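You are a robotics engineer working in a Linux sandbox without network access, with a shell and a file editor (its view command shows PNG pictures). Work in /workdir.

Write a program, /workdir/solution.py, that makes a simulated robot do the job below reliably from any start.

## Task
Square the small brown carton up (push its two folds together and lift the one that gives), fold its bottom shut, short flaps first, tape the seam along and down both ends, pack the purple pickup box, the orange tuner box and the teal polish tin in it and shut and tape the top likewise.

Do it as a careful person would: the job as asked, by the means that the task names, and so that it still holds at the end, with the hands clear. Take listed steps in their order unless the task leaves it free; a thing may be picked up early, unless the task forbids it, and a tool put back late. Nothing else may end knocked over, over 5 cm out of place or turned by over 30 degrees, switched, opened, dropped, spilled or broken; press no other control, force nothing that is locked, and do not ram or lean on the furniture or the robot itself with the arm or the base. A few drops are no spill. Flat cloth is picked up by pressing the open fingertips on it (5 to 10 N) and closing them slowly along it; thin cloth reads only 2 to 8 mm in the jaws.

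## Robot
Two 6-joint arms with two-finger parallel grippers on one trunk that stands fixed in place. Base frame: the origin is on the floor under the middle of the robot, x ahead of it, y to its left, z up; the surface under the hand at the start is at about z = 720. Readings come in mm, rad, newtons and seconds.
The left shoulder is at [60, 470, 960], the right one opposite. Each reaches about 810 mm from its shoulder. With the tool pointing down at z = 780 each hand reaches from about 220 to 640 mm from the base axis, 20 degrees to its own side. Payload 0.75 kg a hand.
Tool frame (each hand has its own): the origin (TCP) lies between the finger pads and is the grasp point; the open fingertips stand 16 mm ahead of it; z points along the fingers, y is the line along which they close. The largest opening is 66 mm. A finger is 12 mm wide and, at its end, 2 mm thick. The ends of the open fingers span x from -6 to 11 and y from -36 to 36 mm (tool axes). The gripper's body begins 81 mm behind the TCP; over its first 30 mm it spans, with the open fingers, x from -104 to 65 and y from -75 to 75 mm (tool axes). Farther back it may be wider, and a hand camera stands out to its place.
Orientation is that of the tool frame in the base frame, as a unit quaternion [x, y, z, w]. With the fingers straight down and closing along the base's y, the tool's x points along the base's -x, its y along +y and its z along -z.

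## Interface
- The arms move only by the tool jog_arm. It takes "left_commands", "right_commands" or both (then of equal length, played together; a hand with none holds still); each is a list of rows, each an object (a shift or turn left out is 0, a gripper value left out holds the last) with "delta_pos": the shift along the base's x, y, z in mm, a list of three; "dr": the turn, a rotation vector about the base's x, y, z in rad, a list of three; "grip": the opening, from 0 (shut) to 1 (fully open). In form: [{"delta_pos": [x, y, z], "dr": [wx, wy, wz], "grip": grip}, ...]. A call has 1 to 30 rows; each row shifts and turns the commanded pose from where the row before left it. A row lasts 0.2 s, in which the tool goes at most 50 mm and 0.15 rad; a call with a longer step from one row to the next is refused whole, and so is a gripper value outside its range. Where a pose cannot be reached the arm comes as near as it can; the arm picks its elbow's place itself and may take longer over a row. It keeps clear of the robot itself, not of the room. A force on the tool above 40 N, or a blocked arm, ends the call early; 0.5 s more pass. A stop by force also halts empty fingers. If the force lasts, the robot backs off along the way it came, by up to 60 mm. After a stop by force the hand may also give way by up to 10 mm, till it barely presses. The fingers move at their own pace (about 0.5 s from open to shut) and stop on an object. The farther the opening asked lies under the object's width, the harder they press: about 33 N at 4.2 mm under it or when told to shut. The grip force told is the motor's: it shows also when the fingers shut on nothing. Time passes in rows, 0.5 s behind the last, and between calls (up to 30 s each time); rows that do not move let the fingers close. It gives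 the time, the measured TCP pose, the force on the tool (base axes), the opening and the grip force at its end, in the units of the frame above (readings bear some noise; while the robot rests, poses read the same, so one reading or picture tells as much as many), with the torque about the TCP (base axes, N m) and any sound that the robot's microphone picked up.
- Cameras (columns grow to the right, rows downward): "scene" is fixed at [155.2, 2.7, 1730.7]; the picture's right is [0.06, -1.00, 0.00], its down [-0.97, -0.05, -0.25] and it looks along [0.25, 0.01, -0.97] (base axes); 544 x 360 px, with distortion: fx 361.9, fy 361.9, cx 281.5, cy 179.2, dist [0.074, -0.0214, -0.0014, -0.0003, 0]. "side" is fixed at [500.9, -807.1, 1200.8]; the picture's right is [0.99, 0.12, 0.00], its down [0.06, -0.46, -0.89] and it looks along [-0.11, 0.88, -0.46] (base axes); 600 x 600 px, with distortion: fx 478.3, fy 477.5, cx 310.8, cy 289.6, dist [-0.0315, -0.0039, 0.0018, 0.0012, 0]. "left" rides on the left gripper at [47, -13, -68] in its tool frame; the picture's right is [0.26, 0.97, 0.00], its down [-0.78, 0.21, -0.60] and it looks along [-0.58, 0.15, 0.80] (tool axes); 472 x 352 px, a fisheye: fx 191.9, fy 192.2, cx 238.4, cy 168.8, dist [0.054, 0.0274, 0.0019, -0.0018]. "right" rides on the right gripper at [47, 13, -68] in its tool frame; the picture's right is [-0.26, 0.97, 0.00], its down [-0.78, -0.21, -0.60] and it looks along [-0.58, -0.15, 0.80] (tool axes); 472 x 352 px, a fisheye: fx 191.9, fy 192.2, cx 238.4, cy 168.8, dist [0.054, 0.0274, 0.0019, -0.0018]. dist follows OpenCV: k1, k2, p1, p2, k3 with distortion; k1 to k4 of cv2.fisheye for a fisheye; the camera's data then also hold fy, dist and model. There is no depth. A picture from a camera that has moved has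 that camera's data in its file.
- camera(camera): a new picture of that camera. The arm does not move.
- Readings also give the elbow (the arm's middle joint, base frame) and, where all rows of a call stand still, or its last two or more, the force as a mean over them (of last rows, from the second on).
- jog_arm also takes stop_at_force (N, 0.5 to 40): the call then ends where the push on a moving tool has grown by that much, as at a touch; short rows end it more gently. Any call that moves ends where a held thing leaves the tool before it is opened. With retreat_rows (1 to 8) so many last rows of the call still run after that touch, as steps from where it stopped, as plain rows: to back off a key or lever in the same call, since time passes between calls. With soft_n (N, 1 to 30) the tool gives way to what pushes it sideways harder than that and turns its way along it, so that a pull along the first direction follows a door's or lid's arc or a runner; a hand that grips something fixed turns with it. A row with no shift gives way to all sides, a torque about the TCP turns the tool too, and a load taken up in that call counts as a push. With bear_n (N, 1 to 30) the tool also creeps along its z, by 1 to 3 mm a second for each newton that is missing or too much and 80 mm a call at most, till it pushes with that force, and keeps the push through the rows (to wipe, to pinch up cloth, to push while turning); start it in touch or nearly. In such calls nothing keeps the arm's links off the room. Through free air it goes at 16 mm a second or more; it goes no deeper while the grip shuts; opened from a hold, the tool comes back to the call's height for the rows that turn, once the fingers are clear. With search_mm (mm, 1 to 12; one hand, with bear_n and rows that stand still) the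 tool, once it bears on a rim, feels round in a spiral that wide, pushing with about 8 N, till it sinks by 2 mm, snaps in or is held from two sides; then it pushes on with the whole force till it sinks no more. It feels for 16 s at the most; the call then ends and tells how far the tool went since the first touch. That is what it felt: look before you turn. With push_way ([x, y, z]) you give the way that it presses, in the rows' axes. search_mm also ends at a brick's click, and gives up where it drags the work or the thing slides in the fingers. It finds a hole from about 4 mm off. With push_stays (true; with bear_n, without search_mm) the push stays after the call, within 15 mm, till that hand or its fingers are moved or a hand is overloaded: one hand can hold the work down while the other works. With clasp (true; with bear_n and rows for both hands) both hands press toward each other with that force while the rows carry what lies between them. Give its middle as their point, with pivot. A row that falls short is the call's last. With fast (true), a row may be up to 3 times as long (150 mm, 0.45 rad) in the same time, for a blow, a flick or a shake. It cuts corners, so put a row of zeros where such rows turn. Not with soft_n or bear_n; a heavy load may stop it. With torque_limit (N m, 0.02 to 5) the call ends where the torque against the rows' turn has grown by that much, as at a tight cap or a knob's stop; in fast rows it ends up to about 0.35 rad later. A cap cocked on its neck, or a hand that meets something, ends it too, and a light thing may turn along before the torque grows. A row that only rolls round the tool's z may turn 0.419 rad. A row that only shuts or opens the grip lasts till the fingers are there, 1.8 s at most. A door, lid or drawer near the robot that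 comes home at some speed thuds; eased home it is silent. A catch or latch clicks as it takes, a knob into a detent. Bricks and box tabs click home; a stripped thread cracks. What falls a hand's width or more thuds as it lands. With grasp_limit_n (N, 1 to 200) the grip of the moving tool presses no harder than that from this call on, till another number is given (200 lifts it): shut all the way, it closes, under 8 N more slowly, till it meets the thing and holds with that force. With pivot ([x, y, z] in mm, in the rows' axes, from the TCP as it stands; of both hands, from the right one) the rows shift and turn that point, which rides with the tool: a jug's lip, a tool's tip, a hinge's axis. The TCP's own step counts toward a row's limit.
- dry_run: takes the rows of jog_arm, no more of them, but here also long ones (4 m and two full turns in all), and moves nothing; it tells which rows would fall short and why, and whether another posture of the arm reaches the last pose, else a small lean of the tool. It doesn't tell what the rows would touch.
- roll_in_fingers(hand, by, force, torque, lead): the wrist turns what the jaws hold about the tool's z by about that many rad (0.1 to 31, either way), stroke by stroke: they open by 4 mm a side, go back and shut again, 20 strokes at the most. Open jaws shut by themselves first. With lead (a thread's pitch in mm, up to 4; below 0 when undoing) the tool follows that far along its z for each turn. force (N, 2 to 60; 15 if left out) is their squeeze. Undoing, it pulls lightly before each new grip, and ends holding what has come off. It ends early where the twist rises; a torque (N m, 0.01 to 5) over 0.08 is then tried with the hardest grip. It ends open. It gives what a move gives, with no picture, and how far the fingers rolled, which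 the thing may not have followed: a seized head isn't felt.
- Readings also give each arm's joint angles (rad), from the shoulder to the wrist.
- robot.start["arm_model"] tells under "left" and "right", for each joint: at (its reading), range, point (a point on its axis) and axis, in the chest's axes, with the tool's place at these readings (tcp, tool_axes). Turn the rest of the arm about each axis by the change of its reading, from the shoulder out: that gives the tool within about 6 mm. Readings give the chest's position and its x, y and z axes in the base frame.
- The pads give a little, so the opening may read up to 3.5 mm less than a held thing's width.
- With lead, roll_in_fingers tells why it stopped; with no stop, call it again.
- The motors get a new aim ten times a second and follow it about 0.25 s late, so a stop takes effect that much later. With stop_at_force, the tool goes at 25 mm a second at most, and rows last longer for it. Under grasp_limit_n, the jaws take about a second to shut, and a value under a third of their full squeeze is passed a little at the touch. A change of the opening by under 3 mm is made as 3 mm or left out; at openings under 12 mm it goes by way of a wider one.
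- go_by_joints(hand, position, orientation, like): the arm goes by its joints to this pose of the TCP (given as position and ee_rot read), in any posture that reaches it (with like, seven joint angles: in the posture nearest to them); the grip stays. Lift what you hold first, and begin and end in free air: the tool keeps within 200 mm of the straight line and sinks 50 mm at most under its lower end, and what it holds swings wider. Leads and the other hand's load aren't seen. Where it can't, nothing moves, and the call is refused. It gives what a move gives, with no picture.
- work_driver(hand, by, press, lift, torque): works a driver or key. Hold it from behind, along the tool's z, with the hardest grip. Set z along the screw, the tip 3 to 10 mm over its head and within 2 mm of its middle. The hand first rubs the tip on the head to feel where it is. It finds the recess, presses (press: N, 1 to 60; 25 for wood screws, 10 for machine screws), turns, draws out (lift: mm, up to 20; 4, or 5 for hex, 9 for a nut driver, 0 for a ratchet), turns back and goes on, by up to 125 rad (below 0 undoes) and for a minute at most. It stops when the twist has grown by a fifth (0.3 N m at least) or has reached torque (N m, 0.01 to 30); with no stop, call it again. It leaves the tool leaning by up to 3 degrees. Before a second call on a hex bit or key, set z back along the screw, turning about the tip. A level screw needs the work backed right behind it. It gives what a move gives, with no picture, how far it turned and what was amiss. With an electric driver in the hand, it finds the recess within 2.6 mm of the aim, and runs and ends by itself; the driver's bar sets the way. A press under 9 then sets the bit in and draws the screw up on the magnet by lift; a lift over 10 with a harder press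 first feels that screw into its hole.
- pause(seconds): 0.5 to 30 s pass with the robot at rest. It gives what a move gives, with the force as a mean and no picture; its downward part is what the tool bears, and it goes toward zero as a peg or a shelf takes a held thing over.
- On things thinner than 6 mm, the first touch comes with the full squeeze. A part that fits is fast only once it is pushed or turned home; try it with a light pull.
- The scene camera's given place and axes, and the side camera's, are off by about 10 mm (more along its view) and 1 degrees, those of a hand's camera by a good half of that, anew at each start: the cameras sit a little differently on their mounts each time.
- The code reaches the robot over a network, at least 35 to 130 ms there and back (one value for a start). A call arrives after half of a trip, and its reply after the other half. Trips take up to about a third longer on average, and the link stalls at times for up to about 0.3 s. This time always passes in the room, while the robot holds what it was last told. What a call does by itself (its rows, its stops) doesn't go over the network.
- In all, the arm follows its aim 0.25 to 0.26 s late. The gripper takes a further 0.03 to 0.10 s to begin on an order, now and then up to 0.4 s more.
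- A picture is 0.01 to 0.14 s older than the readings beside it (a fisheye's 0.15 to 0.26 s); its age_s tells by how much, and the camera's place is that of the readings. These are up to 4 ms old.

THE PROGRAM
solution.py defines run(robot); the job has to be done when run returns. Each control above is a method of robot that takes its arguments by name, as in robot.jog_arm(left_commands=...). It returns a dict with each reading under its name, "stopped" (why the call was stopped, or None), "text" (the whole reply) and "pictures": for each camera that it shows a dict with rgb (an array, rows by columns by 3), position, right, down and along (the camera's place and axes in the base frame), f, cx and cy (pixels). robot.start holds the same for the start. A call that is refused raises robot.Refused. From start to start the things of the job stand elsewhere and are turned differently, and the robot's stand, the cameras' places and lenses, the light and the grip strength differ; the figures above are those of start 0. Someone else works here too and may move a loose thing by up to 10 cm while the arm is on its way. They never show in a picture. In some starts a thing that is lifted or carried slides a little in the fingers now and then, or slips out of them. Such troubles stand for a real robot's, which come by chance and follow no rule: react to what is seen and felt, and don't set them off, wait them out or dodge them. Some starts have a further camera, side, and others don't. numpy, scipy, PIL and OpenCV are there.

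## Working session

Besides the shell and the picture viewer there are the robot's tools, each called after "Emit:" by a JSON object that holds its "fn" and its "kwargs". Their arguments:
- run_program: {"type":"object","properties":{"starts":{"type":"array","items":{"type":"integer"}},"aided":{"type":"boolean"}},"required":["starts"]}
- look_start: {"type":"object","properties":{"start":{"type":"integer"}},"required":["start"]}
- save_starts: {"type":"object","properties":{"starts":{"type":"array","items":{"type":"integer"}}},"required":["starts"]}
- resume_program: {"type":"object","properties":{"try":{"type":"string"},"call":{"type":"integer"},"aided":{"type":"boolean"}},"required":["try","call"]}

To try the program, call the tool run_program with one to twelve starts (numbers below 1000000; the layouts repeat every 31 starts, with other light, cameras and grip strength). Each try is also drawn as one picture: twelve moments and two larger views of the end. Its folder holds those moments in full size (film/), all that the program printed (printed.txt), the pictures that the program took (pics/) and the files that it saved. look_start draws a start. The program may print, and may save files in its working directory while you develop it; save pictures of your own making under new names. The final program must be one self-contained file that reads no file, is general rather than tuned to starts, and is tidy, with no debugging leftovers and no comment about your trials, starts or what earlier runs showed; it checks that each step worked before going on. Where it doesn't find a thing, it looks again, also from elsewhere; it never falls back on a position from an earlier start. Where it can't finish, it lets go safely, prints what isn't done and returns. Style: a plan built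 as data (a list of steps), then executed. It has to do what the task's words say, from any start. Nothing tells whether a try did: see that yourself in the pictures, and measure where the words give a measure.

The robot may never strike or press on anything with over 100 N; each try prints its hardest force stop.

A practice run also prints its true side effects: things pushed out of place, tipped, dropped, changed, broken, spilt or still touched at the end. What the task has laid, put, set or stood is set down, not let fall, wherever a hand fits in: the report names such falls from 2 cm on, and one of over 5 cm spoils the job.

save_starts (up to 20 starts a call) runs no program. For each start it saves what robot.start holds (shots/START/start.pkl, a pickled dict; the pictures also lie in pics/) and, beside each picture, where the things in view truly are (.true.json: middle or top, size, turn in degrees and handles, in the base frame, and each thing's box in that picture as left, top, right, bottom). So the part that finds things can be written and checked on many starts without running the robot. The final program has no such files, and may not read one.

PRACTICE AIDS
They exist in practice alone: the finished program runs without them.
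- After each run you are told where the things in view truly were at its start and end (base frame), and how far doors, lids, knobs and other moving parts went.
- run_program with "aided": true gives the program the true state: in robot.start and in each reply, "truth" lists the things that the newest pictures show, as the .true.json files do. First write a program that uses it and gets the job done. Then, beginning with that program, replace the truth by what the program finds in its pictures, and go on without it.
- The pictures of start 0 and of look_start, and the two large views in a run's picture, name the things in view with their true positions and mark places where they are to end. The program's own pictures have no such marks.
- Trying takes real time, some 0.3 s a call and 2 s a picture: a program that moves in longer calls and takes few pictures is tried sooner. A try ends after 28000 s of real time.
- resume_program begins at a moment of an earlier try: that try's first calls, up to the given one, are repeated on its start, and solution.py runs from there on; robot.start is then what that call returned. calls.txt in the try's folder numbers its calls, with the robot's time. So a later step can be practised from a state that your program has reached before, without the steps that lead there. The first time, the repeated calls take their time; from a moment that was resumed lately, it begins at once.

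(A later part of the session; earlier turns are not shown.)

```bash
cd /workdir; wc -l src/*.py; cat mk.sh; cat dev/x.py; cat src/j_pack.py src/y_plan.py src/z_dev.py
```

```text
    89 src/a_geometry.py
   352 src/b_arm.py
   257 src/c_vision.py
   220 src/d_things.py
   212 src/e_sight.py
   200 src/f_job.py
   211 src/g_square.py
   159 src/h_flaps.py
   192 src/i_tape.py
   211 src/j_pack.py
    26 src/y_plan.py
   122 src/z_dev.py
  2251 total
#!/bin/bash
cd /workdir; cat src/[a-z]_*.py dev/x.py > solution.py; python3 -m py_compile solution.py
RESUME='068_start0'


# ---------------------------------------------------------------------------------------------------------------------
# Turning the carton over and packing it
# ---------------------------------------------------------------------------------------------------------------------
TURNING, PACKING = (385, -125, -70), (412, -200, -52)
AXLE, FLOOR = 60, TABLE + 2 * CARD
SLOTS = {'purple box': 54, 'orange box': -54, 'tin': 0}


def clasping(carton, stance, height, angle, back, push):
    """The left tip, on which the carton turns, and the right fingers, which turn it by its other end wall."""
    along, middle = carton.axes[:, 0], at_height(carton.middle, TABLE + height)
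    half = along * (LONG / 2 + CARD + back)
    driver = turn(along, angle) @ aim(carton.yaw + 180, 90 - 12 * cosd(angle), 180)
    return (Pose.touching(middle - half + Z * 8, aim(carton.yaw + stance[0], stance[1]), TIP_HIGH, 0, along * push),
            Pose.touching(middle + half, driver, TIP, 40, -along * push))


def turning(carton, stance):
    start = 2 * LONG_HINGE + FLAP - AXLE
    return [clasping(carton, stance, *stage) for stage in (
        (start + 60, 0, 45, 0), (start, 0, 25, 0), (start, 0, 4, 0), (start, 0, 0, 13),
        *((180, angle, 0, 13) for angle in range(0, 181, 15)),
        (AXLE + 35, 180, 0, 13), (AXLE, 180, 0, 13), (AXLE, 180, 0, 1), (AXLE + 4, 180, 30, 0), (AXLE + 150, 180, 45, 0))]


def turn_over(job):
    if job.carton.upper_end == TOP:
        return
    bring(job, *TURNING)
    stances = list(product((-15, -25, 0, 15), (54, 48, 60)))
    stance = min(stances, key=lambda stance: round(job.effort(job.both(turning(job.carton, stance)), 'carton'), 1))
    for hand, path in job.both(turning(job.carton, stance)).items():
        job.reach(hand, path, 'carton')
    carton = job.check('carton', *job.hands)
    _, ready, near, clasped, lifted, *rolls, low, down, eased, back, clear = turning(carton, stance)
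    job.settle(job.both([ready]))
    job.move(job.both([near, clasped]), speed=25)
    sh(job, 'clasped %s' % (stance,), *job.hands)
    job.move(job.both([lifted]), speed=50)
    sh(job, 'lifted', *job.hands)
    for k in range(0, 12, 4):
        job.move(job.both(rolls[k:k + 4]), spin=28)
        sh(job, 'rolled', *job.hands)
    job.move(job.both([low]), speed=50)
    sh(job, 'low', *job.hands)
    job.move(job.both([down]), speed=20)
    sh(job, 'down', *job.hands)
    job.move(job.both([eased]), speed=30)
    sh(job, 'eased', *job.hands)
    job.move(job.both([back, clear]), speed=70)
    job.things['carton'] = standing_carton(*carton.middle[:2], carton.yaw, TOP)
    job.see('carton')


def astride(thing, side, tilt, ahead=0, depth=8):
    """Open fingers across a box or a tin, with the tool tilted along it or so far to the side of that."""
    return Pose(thing.middle + heading(thing.yaw + side) * ahead + Z * (thing.size[2] / 2 - depth), aim(thing.yaw + side, tilt), JAWS)


def leaning(grip, lean):
    return grip.turned(np.cross(grip.R[:, 1], Z), lean, grip.p - Z * 8)


def holding(held, thing):
    """The hand's pose that brings the thing in it to this place."""
    R = thing.axes @ held.axes.T
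    return Pose(thing.middle - R @ held.middle, R)


def sides_of(thing):
    return range(0, 360, 20 if isinstance(thing, Tin) else 180)


def packing_grip(thing, side):
    """The hand has to keep to the carton's far wall, so it takes a box off its middle."""
    return astride(thing, side, 20, -5 if isinstance(thing, Tin) else 20, -1)


def stowing(carton, held, grip, along):
    """From the grip into the carton, so far along it. Near an end the hand leans, to stay clear of the short flap."""
    far, lean = heading(carton.yaw + 90), 20 * np.sign(along) * (abs(along) > 30)
    end = Pose(carton.middle + carton.axes[:, 0] * along + far * 26, turn(far, -lean) @ aim(carton.yaw + 90, 20))
    end = end + Z * (FLOOR - held.carried(end).boxes()[0].corners()[:, 2].min())
    inward, high = carton.axes[:, 0] * -lean * 0.6, TABLE + 255
    return [replace(grip, p=at_height(grip.p, high), gap=None), replace(end, p=at_height(end.p + inward, high)),
            end + (Z * 60 + inward), end]


def carrying_effort(job, hand, name, grip, path):
    """The cost of taking the thing by the grip and going along the path."""
    return (strain(hand, [grip + Z * 60, grip, *path], job.obstacles(name, 'carton', *(other for other in SLOTS if packed(job, other))))[0]
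            + lack(hand.clearance(hand.joints_near(grip, hand.joints)[None], [hull_of(job.carton)])[0], 25))


def hull_of(carton):
    return Box(carton.middle + Z * FLAP / 2, carton.axes, vec(LONG, SHORT, 2 * LONG_HINGE + FLAP) + 2 * CARD)


def best_packing(job, name, thing):
    """The least cost at which the right hand packs the thing from where it is, and the side from which it grips."""
    def cost(side):
        grip = packing_grip(thing, side)
        return carrying_effort(job, job.right, name, grip, stowing(job.carton, thing.within(grip), grip, SLOTS[name]))

    outward = azimuth(thing.middle - job.right.shoulder) - thing.yaw
    side = min(sides_of(thing), key=lambda side: abs(wrap(side - outward)))
    return cost(side), side


def pick(job, hand, name, gripping, force, lean=0):
    """Take a box or the tin, after a last look with the hand's own camera. Leaning pads bring it into line with them."""
    job.check(name)
    job.look(name, job.views(hand, fixed=()))
    thing = job.things[name]
    level = gripping(thing)
    grip = leaning(level, lean)
    job.settle({hand: grip + Z * 32}, within=1.5, speed=70)
    job.move({hand: grip}, speed=40)
    ri(job, 'astride', hand, name)
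    if hand.miss[2] > 7:
        raise Trouble(f'a finger has landed on the {name}')
    job.grasp(hand, name, thing.size[1] - 6, thing.size[1] + 4, force)
    held = job.things.pop(name).within(hand.at)
    hand.held = replace(held, middle=held.middle * (1, 0, 1), axes=thing.within(level).axes)
    ri(job, 'held', hand, name)


def set_down(job, hand, name, end, gap):
    job.settle({hand: end + Z * 12}, speed=60)
    ri(job, 'low', hand, name)
    if not job.touch(hand, -Z, 12):
        raise Trouble(f'the {name} does not touch down')
    ri(job, 'down', hand, name)
    thing = hand.held.carried(hand.at)
    job.things[name] = replace(thing, middle=at_height(thing.middle, TABLE + thing.size[2] / 2), axes=turn(Z, thing.yaw))
    job.let_go(hand, gap)
    ri(job, 'open', hand, name)


def pass_on(job, name):
    """The left hand sets the thing on a free spot of the table, turned as the right hand needs it."""
    def placed(x, y, yaw):
        return replace(thing, middle=vec(x, y, TABLE + thing.size[2] / 2), axes=turn(Z, yaw))

    def path(grip, held, goal):
        return [replace(grip + Z * 62, gap=None), holding(held, goal) + Z * 75, holding(held, goal)]

    def spot_cost(values):
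        goal = placed(*values)
        return (best_packing(job, name, goal)[0] + carrying_effort(job, hand, name, astride(goal, 180, 0), [])
                + lack(room_for(goal, [PLATE, hull_of(job.carton), *job.obstacles(name, 'carton')]), 25))

    def cost(choice):
        yaw, side, tilt, lean = choice
        level = astride(thing, side, tilt)
        grip, goal = leaning(level, lean), placed(x, y, yaw)
        return (carrying_effort(job, hand, name, grip, path(grip, thing.within(level), goal))
                + abs(tilt) / 200 + abs(lean) / 30 + abs(wrap(yaw - thing.yaw)) / 3000)

    hand, thing = job.left, job.things[name]
    least, (x, y, yaw) = minimise(spot_cost, range(250, 440, 45), range(-60, 100, 35), (50, 75))
    yaws, leans = (range(0, 360, 60), [0]) if isinstance(thing, Tin) else ((yaw, yaw + 180), (0, 6, -6, 12, -12))
    yaw, side, tilt, lean = choice = min(product(yaws, sides_of(thing), (0, 12, -12, 24, -24), leans), key=cost)
    log('  spot', np.round([x, y, yaw]), choice[1:], '%.2f %.2f' % (least, cost(choice)))
    level = astride(thing, side, tilt)
    grip = leaning(level, lean)
    job.reach(hand, [grip + Z * 60, grip, *path(grip, thing.within(level), placed(x, y, yaw))], name, 'carton')
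    pick(job, hand, name, lambda thing: astride(thing, side, tilt), 14, lean)
    *over, end = path(hand.goal, hand.held, placed(x, y, yaw))
    job.move({hand: over}, speed=120)
    set_down(job, hand, name, end, JAWS)
    job.shift({hand: Z * 60}, speed=90)
    job.see(name)


def packed(job, name):
    return hull_of(job.carton).distance(job.things[name].middle) < -15


def free_slot(job, name):
    """How far along the carton the thing is to go: the boxes to the ends, the tin midway between them."""
    boxes = [job.things[other] for other in SLOTS if SLOTS[other] and other != name]
    return SLOTS[name] or np.mean([(box.middle - job.carton.middle) @ job.carton.axes[:, 0] for box in boxes])


def pack(job, name):
    hand = job.right
    if packed(job, name):
        return
    bring(job, *PACKING)
    if best_packing(job, name, job.see(name))[0] > 0.9:
        pass_on(job, name)
    thing, along = job.things[name], free_slot(job, name)
    side = best_packing(job, name, thing)[1]
    grip = packing_grip(thing, side)
    job.reach(hand, [grip + Z * 60, grip, *stowing(job.carton, thing.within(grip), grip, along)], 'carton', *SLOTS)
    pick(job, hand, name, lambda thing: packing_grip(thing, side), 200)
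    high, over, inside, end = stowing(job.carton, hand.held, hand.goal, along)
    job.move({hand: [high, over]}, speed=120)
    job.settle({hand: over + -Z * 20})
    ri(job, 'over', hand, name)
    job.move({hand: inside}, speed=60)
    set_down(job, hand, name, end, min(JAWS, thing.size[1] + 12))
    job.move({hand: [inside, over]}, speed=70)
    job.things[name].middle[2] += FLOOR - TABLE
    job.see('carton')
    job.see(name)
    if not packed(job, name):
        raise Trouble(f'the {name} is not in the carton')


# ---------------------------------------------------------------------------------------------------------------------
# The plan
# ---------------------------------------------------------------------------------------------------------------------
PLAN = [
    ('look round and calibrate', survey),
    ('square the carton up', square_up),
    ('stand it on end', stand_up),
    ('fold the short bottom flaps', fold_short_flaps),
    ('fold the long bottom flaps', fold_long_flaps),
    ('fetch the tape gun', fetch_gun),
    ('tape the bottom from its near end', tape_first_half),
    ('tape the bottom down its far end', tape_second_half),
    ('put the tape gun back', put_gun_back),
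    ('turn the carton over', turn_over),
    ('pack the purple box', pack, 'purple box'),
    ('pack the orange box', pack, 'orange box'),
    ('pack the tin', pack, 'tin'),
    ('fold the short top flaps', fold_short_flaps),
    ('fold the long top flaps', fold_long_flaps),
    ('fetch the tape gun', fetch_gun),
    ('tape the top from its near end', tape_first_half),
    ('tape the top down its far end', tape_second_half),
    ('put the tape gun back', put_gun_back),
]


# ===== development harness =====
import builtins, glob, io, os, pickle, time, traceback
np.set_printoptions(precision=1, suppress=True, linewidth=200)
def log(*a):
    t = ' '.join(str(np.round(x, 1)) if isinstance(x, (float, np.floating)) else str(x) for x in a)
    t = re.sub(r'\s+', ' ', t).replace('[ ', '[').replace(' ]', ']'); t = re.sub(r'\.([\] ])', r'\1', t).replace('-0 ', '0 ').replace('-0]', '0]')
    with open('log.txt', 'a') as f: builtins.print(SPY.n, t, file=f)
print = log
class _P(pickle.Pickler):
    def persistent_id(s, o):
        if isinstance(o, Spy): return 'robot'
        if isinstance(o, type) and globals().get(o.__name__) is o: return o.__name__
class _U(pickle.Unpickler):
    def persistent_load(s, i): return globals().get('SPY') if i == 'robot' else globals()[i]
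def dumps(o): f = io.BytesIO(); _P(f).dump(o); return f.getvalue()
def loads(b): return _U(io.BytesIO(b)).load()
class Spy:
    def __init__(s, robot): s.r, s.n, s.truth, s.start, s.Refused, s.job, s.shots = robot, 0, {}, robot.start, robot.Refused, None, []; s.take(robot.start)
    def take(s, r):
        for t in r.get('truth') or []:
            k = t['name'].replace('small brown ', ''); old = s.truth.get(k)
            if old and 'centre' in t and not k.startswith(('carton', 'red')) and norm(vec(*t['centre']) - old['centre']) > 12 and not any(h.holds for h in s.job.hands): s.moved = getattr(s, 'moved', []) + [(s.n, k)]
            s.truth[k] = dict(t, n=s.n)
    def __getattr__(s, name):
        if name not in ('jog_arm', 'camera', 'pause', 'go_by_joints'): raise AttributeError(name)
        def call(**k):
            try: r = getattr(s.r, name)(**k)
            except s.Refused as e: s.n += 1; log('  REFUSED', name, str(e)[:150]); raise
            s.n += 1; s.take(r)
            extra = [l for l in r['text'].split('\n') if l and not l.startswith(('clock', 'left_', 'right_', 'chest', 'left joints', 'right joints', 'stops so far', 'stopped in'))]
            if name != 'camera' and (extra or r['stopped'] and 'as was asked' not in r['stopped']): log('  !', (r['stopped'] or '')[:110], ' '.join(extra)[:160])
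            if name == 'camera' and s.job:
                pickle.dump((r['pictures'][k['camera']], s.truth, dumps(s.job.hands)), open('s%04d_%s.pkl' % (s.n, k['camera']), 'wb'))
            return r
        return call
NAMES = {'carton': 'carton', 'board': 'order board', 'purple box': 'purple pickup box', 'orange box': 'orange tuner box', 'tin': 'teal polish tin', 'gun': 'red tape gun'}
def true_carton(T, shear=90, still=False):
    ALL = T
    T = {k[7:]: t for k, t in T.items() if k.startswith('carton ') and 'pivot' in t}
    n = max(t.get('n', 0) for t in T.values()); T = {k: t for k, t in T.items() if t.get('n', 0) == n or still}
    th = [180 - t['now'] if k == 'back wall' else t['now'] for k, t in T.items() if k.endswith('wall')]
    m = Carton(vec(0, 0, 0), np.eye(3), th[0] if th else shear, np.zeros((2, 4))); A, B = [], []; g = m.slant; o = np.cross(g, Z)
    for k, t in T.items():
        w = k.split()
        if w[1] == 'wall': p, ax = m.at(*{'right': (1, -1), 'back': (1, 1), 'left': (-1, 1)}[w[0]]), Z
        else:
            e = 1 if w[1] == 'bottom' else -1; m.bends[(e + 1) // 2, ['front', 'right', 'back', 'left'].index(w[0])] = t['now']
            p, ax = {'front': (m.at(0, -1, e * 50.5) - Y * 1.7, -X), 'back': (m.at(0, 1, e * 50.5) + Y * 1.7, X), 'right': (m.at(1, 0, e * 47) + o * 1.7, -g), 'left': (m.at(-1, 0, e * 47) - o * 1.7, g)}[w[0]]; ax = ax * e
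        A += [p - ax * 30, p + ax * 30]; B += [vec(*t['pivot']) - vec(*t['axis']) * 30, vec(*t['pivot']) + vec(*t['axis']) * 30]
    A, B = np.array(A), np.array(B)
    if np.linalg.svd(A - A.mean(0))[1][1] < 10: return true_carton(ALL, shear, True) if not still else m
    R = Rotation.align_vectors(B - B.mean(0), A - A.mean(0))[0].as_matrix()
    if abs(R[2, 2]) > 0.7 and R[:, 0] @ heading(-55) < 0: return Carton(B.mean(0) - R @ A.mean(0), R * (-1, -1, 1), m.shear, np.roll(m.bends, 2, 1))
    return Carton(B.mean(0) - R @ A.mean(0), R, m.shear, m.bends)
def true_things(t):
    out = {'carton': true_carton(t, still=True)}
    for k, o in {**goods(), 'board': Block(vec(0, 0, TABLE + 4.5), np.eye(3), vec(150, 290, 9), 'any'), 'gun': Gun(vec(0, 0, TABLE + 29), np.eye(3))}.items():
        if NAMES[k] in t: out[k] = o.placed(vec(*t[NAMES[k]]['centre']), t[NAMES[k]]['yaw'])
    return out

def gauge(job, p=None):
    if not hasattr(job, 'shift0'):
        T = true_things(SPY.truth); ks = [k for k in ('carton', 'board') if k in T]; job.shift0 = np.mean([(job.things[k].middle - T[k].middle) * (1, 1, 0) for k in ks[:1]], 0)
    return job.shift0
def truth_of(job, name):
    if name == 'carton': t = true_carton(SPY.truth, job.carton.shear)
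    else:
        T = SPY.truth[NAMES[name]]; t = job.things[name].placed(vec(*T['centre']), T['yaw']); t.middle[2] = T['centre'][2]; t.tilt = T['tilt']
    t.middle = t.middle + getattr(job, 'shift0', 0); return t
def told(c):
    tip = np.degrees(np.arccos(np.abs(c.axes[2]).max()))
    return 'C%s d%.0f%s th%.0f%s' % (c.middle.round().astype(int), c.yaw, ' tip%.0f' % tip if tip > 1.5 else '', c.shear, ''.join(' %s%s' % (n, b.round().astype(int)) for n, b in zip('TB', c.bends) if np.abs(b).max() > 2.5 and b.min() < 87))
def sh(job, tag='', *hands):
    log(tag, *['%s e%s f%s%s' % (h.name[0], (h.at.p - h.goal.p).round(), h.force.round(), ' o%.0f' % h.gap if h.gap < 65 else '') for h in hands], told(truth_of(job, 'carton')) if SPY.truth else '')
def gun_true(t, guess):
    from scipy.optimize import least_squares
    c = vec(*t['centre']); hv = vec(*t['handles'][0]) - c
    def res(r):
        R = guess @ rotation(r); u = R[:, 0]
        return np.r_[R @ vec(-93.8, -18.2, 0) - hv, np.degrees(np.arccos(np.clip(R[2, 2], -1, 1))) - t['tilt'], 2 * np.hypot(u[0], u[1]) * wrap(azimuth(u) - t['yaw']), (np.abs(R[2]) @ vec(307, 125, 58) - np.diff(t['foot_top_z'])) / 2, r / 100]
    return Gun(c, guess @ rotation(least_squares(res, np.zeros(3)).x))
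def true_gun(job):
    h = job.right; g = gun_true(SPY.truth['red tape gun'], (h.held.carried(h.at) if h.held else job.things.get('gun', job.gun_home)).axes); return replace(g, middle=g.middle + job.shift0)
def rg(job, tag):
    if not SPY.truth: return log(tag)
    h = job.right; g = true_gun(job); c = truth_of(job, 'carton'); T = -at_height(c.axes[:, 0], 0); F = np.array([T, np.cross(T, Z), Z]); r = F @ (g.point(*Gun.ROLLER) - c.middle - Z * 52.3); G = g.within(h.at)
    e = turn_between(held_gun(PITCH).axes, G.axes) @ G.axes
    log(re.sub(r'\.\d+|,', '', str(tag)), 'R%s L%.0f t%.0f y%.0f' % (r.round(), np.degrees(np.arctan2(-g.axes[:, 0] @ T, -g.axes[2, 0])), np.degrees(g.axes[2, 2]), np.degrees(g.axes[:, 2] @ T)), 'in', (G.point(*Gun.GRIP) @ G.axes).round(), e.round(), 'e%s f%s o%.0f' % ((F @ h.miss).round(), (F @ h.force).round(), h.gap), 'C%s d%.0f' % (c.middle[:2].round(), c.yaw), c.bends[c.upper_end, ::2].round() if c.bends[c.upper_end, ::2].min() < 88 else '')
def ri(job, tag, h, name):
    if not SPY.truth: return log(tag)
    t = SPY.truth[NAMES[name]]; c = truth_of(job, 'carton'); m = vec(*t['centre']) + job.shift0; F = turn(Z, c.yaw)
    log(tag, h.name[0], 'e%s f%s o%.0f' % (h.miss.round(), h.force.round(), h.gap), 'in', (h.at.R.T @ (m - h.at.p)).round(), 'C', ((m - c.middle) @ F).round()[:2], 'z', t['foot_top_z'], 'tilt', t['tilt'], 'dy%.0f' % wrap(t['yaw'] - azimuth(h.at.R[:, 1]) + 90, 180), 'C%s d%.0f' % (c.middle[:2].round(), c.yaw), '' if t['n'] == SPY.n else 'old')
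def noted(job, name, found, result):
    if not SPY.truth or name != 'carton' and NAMES[name] not in SPY.truth: return log('  look', name, 'm%.2f n%d' % (result.match, result.count), told(found) if name == 'carton' else found.middle.round())
    if not hasattr(job, 'shift0'): return
    if name == 'gun' and job.right.held:
        t = true_gun(job); return log('  look gun m%.2f n%d' % (result.match, result.count), 'roller err', ((found.point(*Gun.ROLLER) - t.point(*Gun.ROLLER)) @ t.axes).round(), (turn_between(t.axes, found.axes) @ t.axes).round())
    t = truth_of(job, name); e = np.r_[(found.middle - t.middle)[:2], 0 if name == 'tin' else wrap(found.yaw - t.yaw, 180)]
    log('  look', name[:6], 'm%.2f n%d' % (result.match, result.count), 'err', e.round(), *(('th%.0f' % (found.shear - t.shear), '' if t.lying else (found.bends - t.bends)[t.upper_end].round(), told(t)) if name == 'carton' else ()))
Job.noted = noted
def run(robot):
    global SPY
    SPY = Spy(robot); job = SPY.job = Job(SPY); first = 0; marks = {}
    for f in glob.glob('/workdir/runs/%s/marks.pkl' % globals().get('RESUME', 'none')):
        for n, (k, blob, truth) in pickle.load(open(f, 'rb')).items():
            old = loads(blob)
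            if abs(old.reply['clock'] - robot.start['clock']) < 3 and all(norm(h.reading.p - g.reading.p) < 1 for h, g in zip(old.hands, job.hands)) and n:
                SPY.n, first, SPY.job, SPY.truth = n, k, old, {**truth, **{k: dict(t, n=n) for k, t in SPY.truth.items()}}; marks = {m: v for m, v in pickle.load(open(f, 'rb')).items() if m <= n}; log('resumed', f, k)
    job = SPY.job
    try:
        for k, (what, do, *arguments) in list(enumerate(PLAN))[first:globals().get('LAST')]:
            job.reply = {key: v for key, v in job.reply.items() if key != 'pictures'}; marks[SPY.n] = (k, dumps(job), dict(SPY.truth)); pickle.dump(marks, open('marks.pkl', 'wb'))
            t0 = time.process_time(); log('==', k, what, 't%d' % job.reply['clock'])
            (globals().get('attempt') if globals().get('RETRY') else lambda job, what, do, *a: do(job, *a))(job, what, do, *arguments)
            if k == 0 and SPY.truth:
                T = true_things(SPY.truth); gauge(job); log('  gauge', job.shift0, *[n[0] + str(np.r_[(t.middle - T[n].middle - job.shift0)[:2], 0 if n == 'tin' else wrap(t.yaw - T[n].yaw, 180)].round()) for n, t in job.things.items() if n in T])
        job.reply = {key: v for key, v in job.reply.items() if key != 'pictures'}; marks[SPY.n] = (k + 1, dumps(job), dict(SPY.truth)); pickle.dump(marks, open('marks.pkl', 'wb'))
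        log('== end t%d cpu%d' % (job.reply['clock'], time.process_time()), getattr(SPY, 'moved', ''))
    except Exception as e:
        log('FAILED', repr(e) if isinstance(e, Trouble) else traceback.format_exc()[-500:], [(f.name, f.lineno) for f in traceback.extract_tb(e.__traceback__)[2:5]], getattr(SPY, 'moved', '')); job.views(*job.hands); sh(job, '', *job.hands)
```

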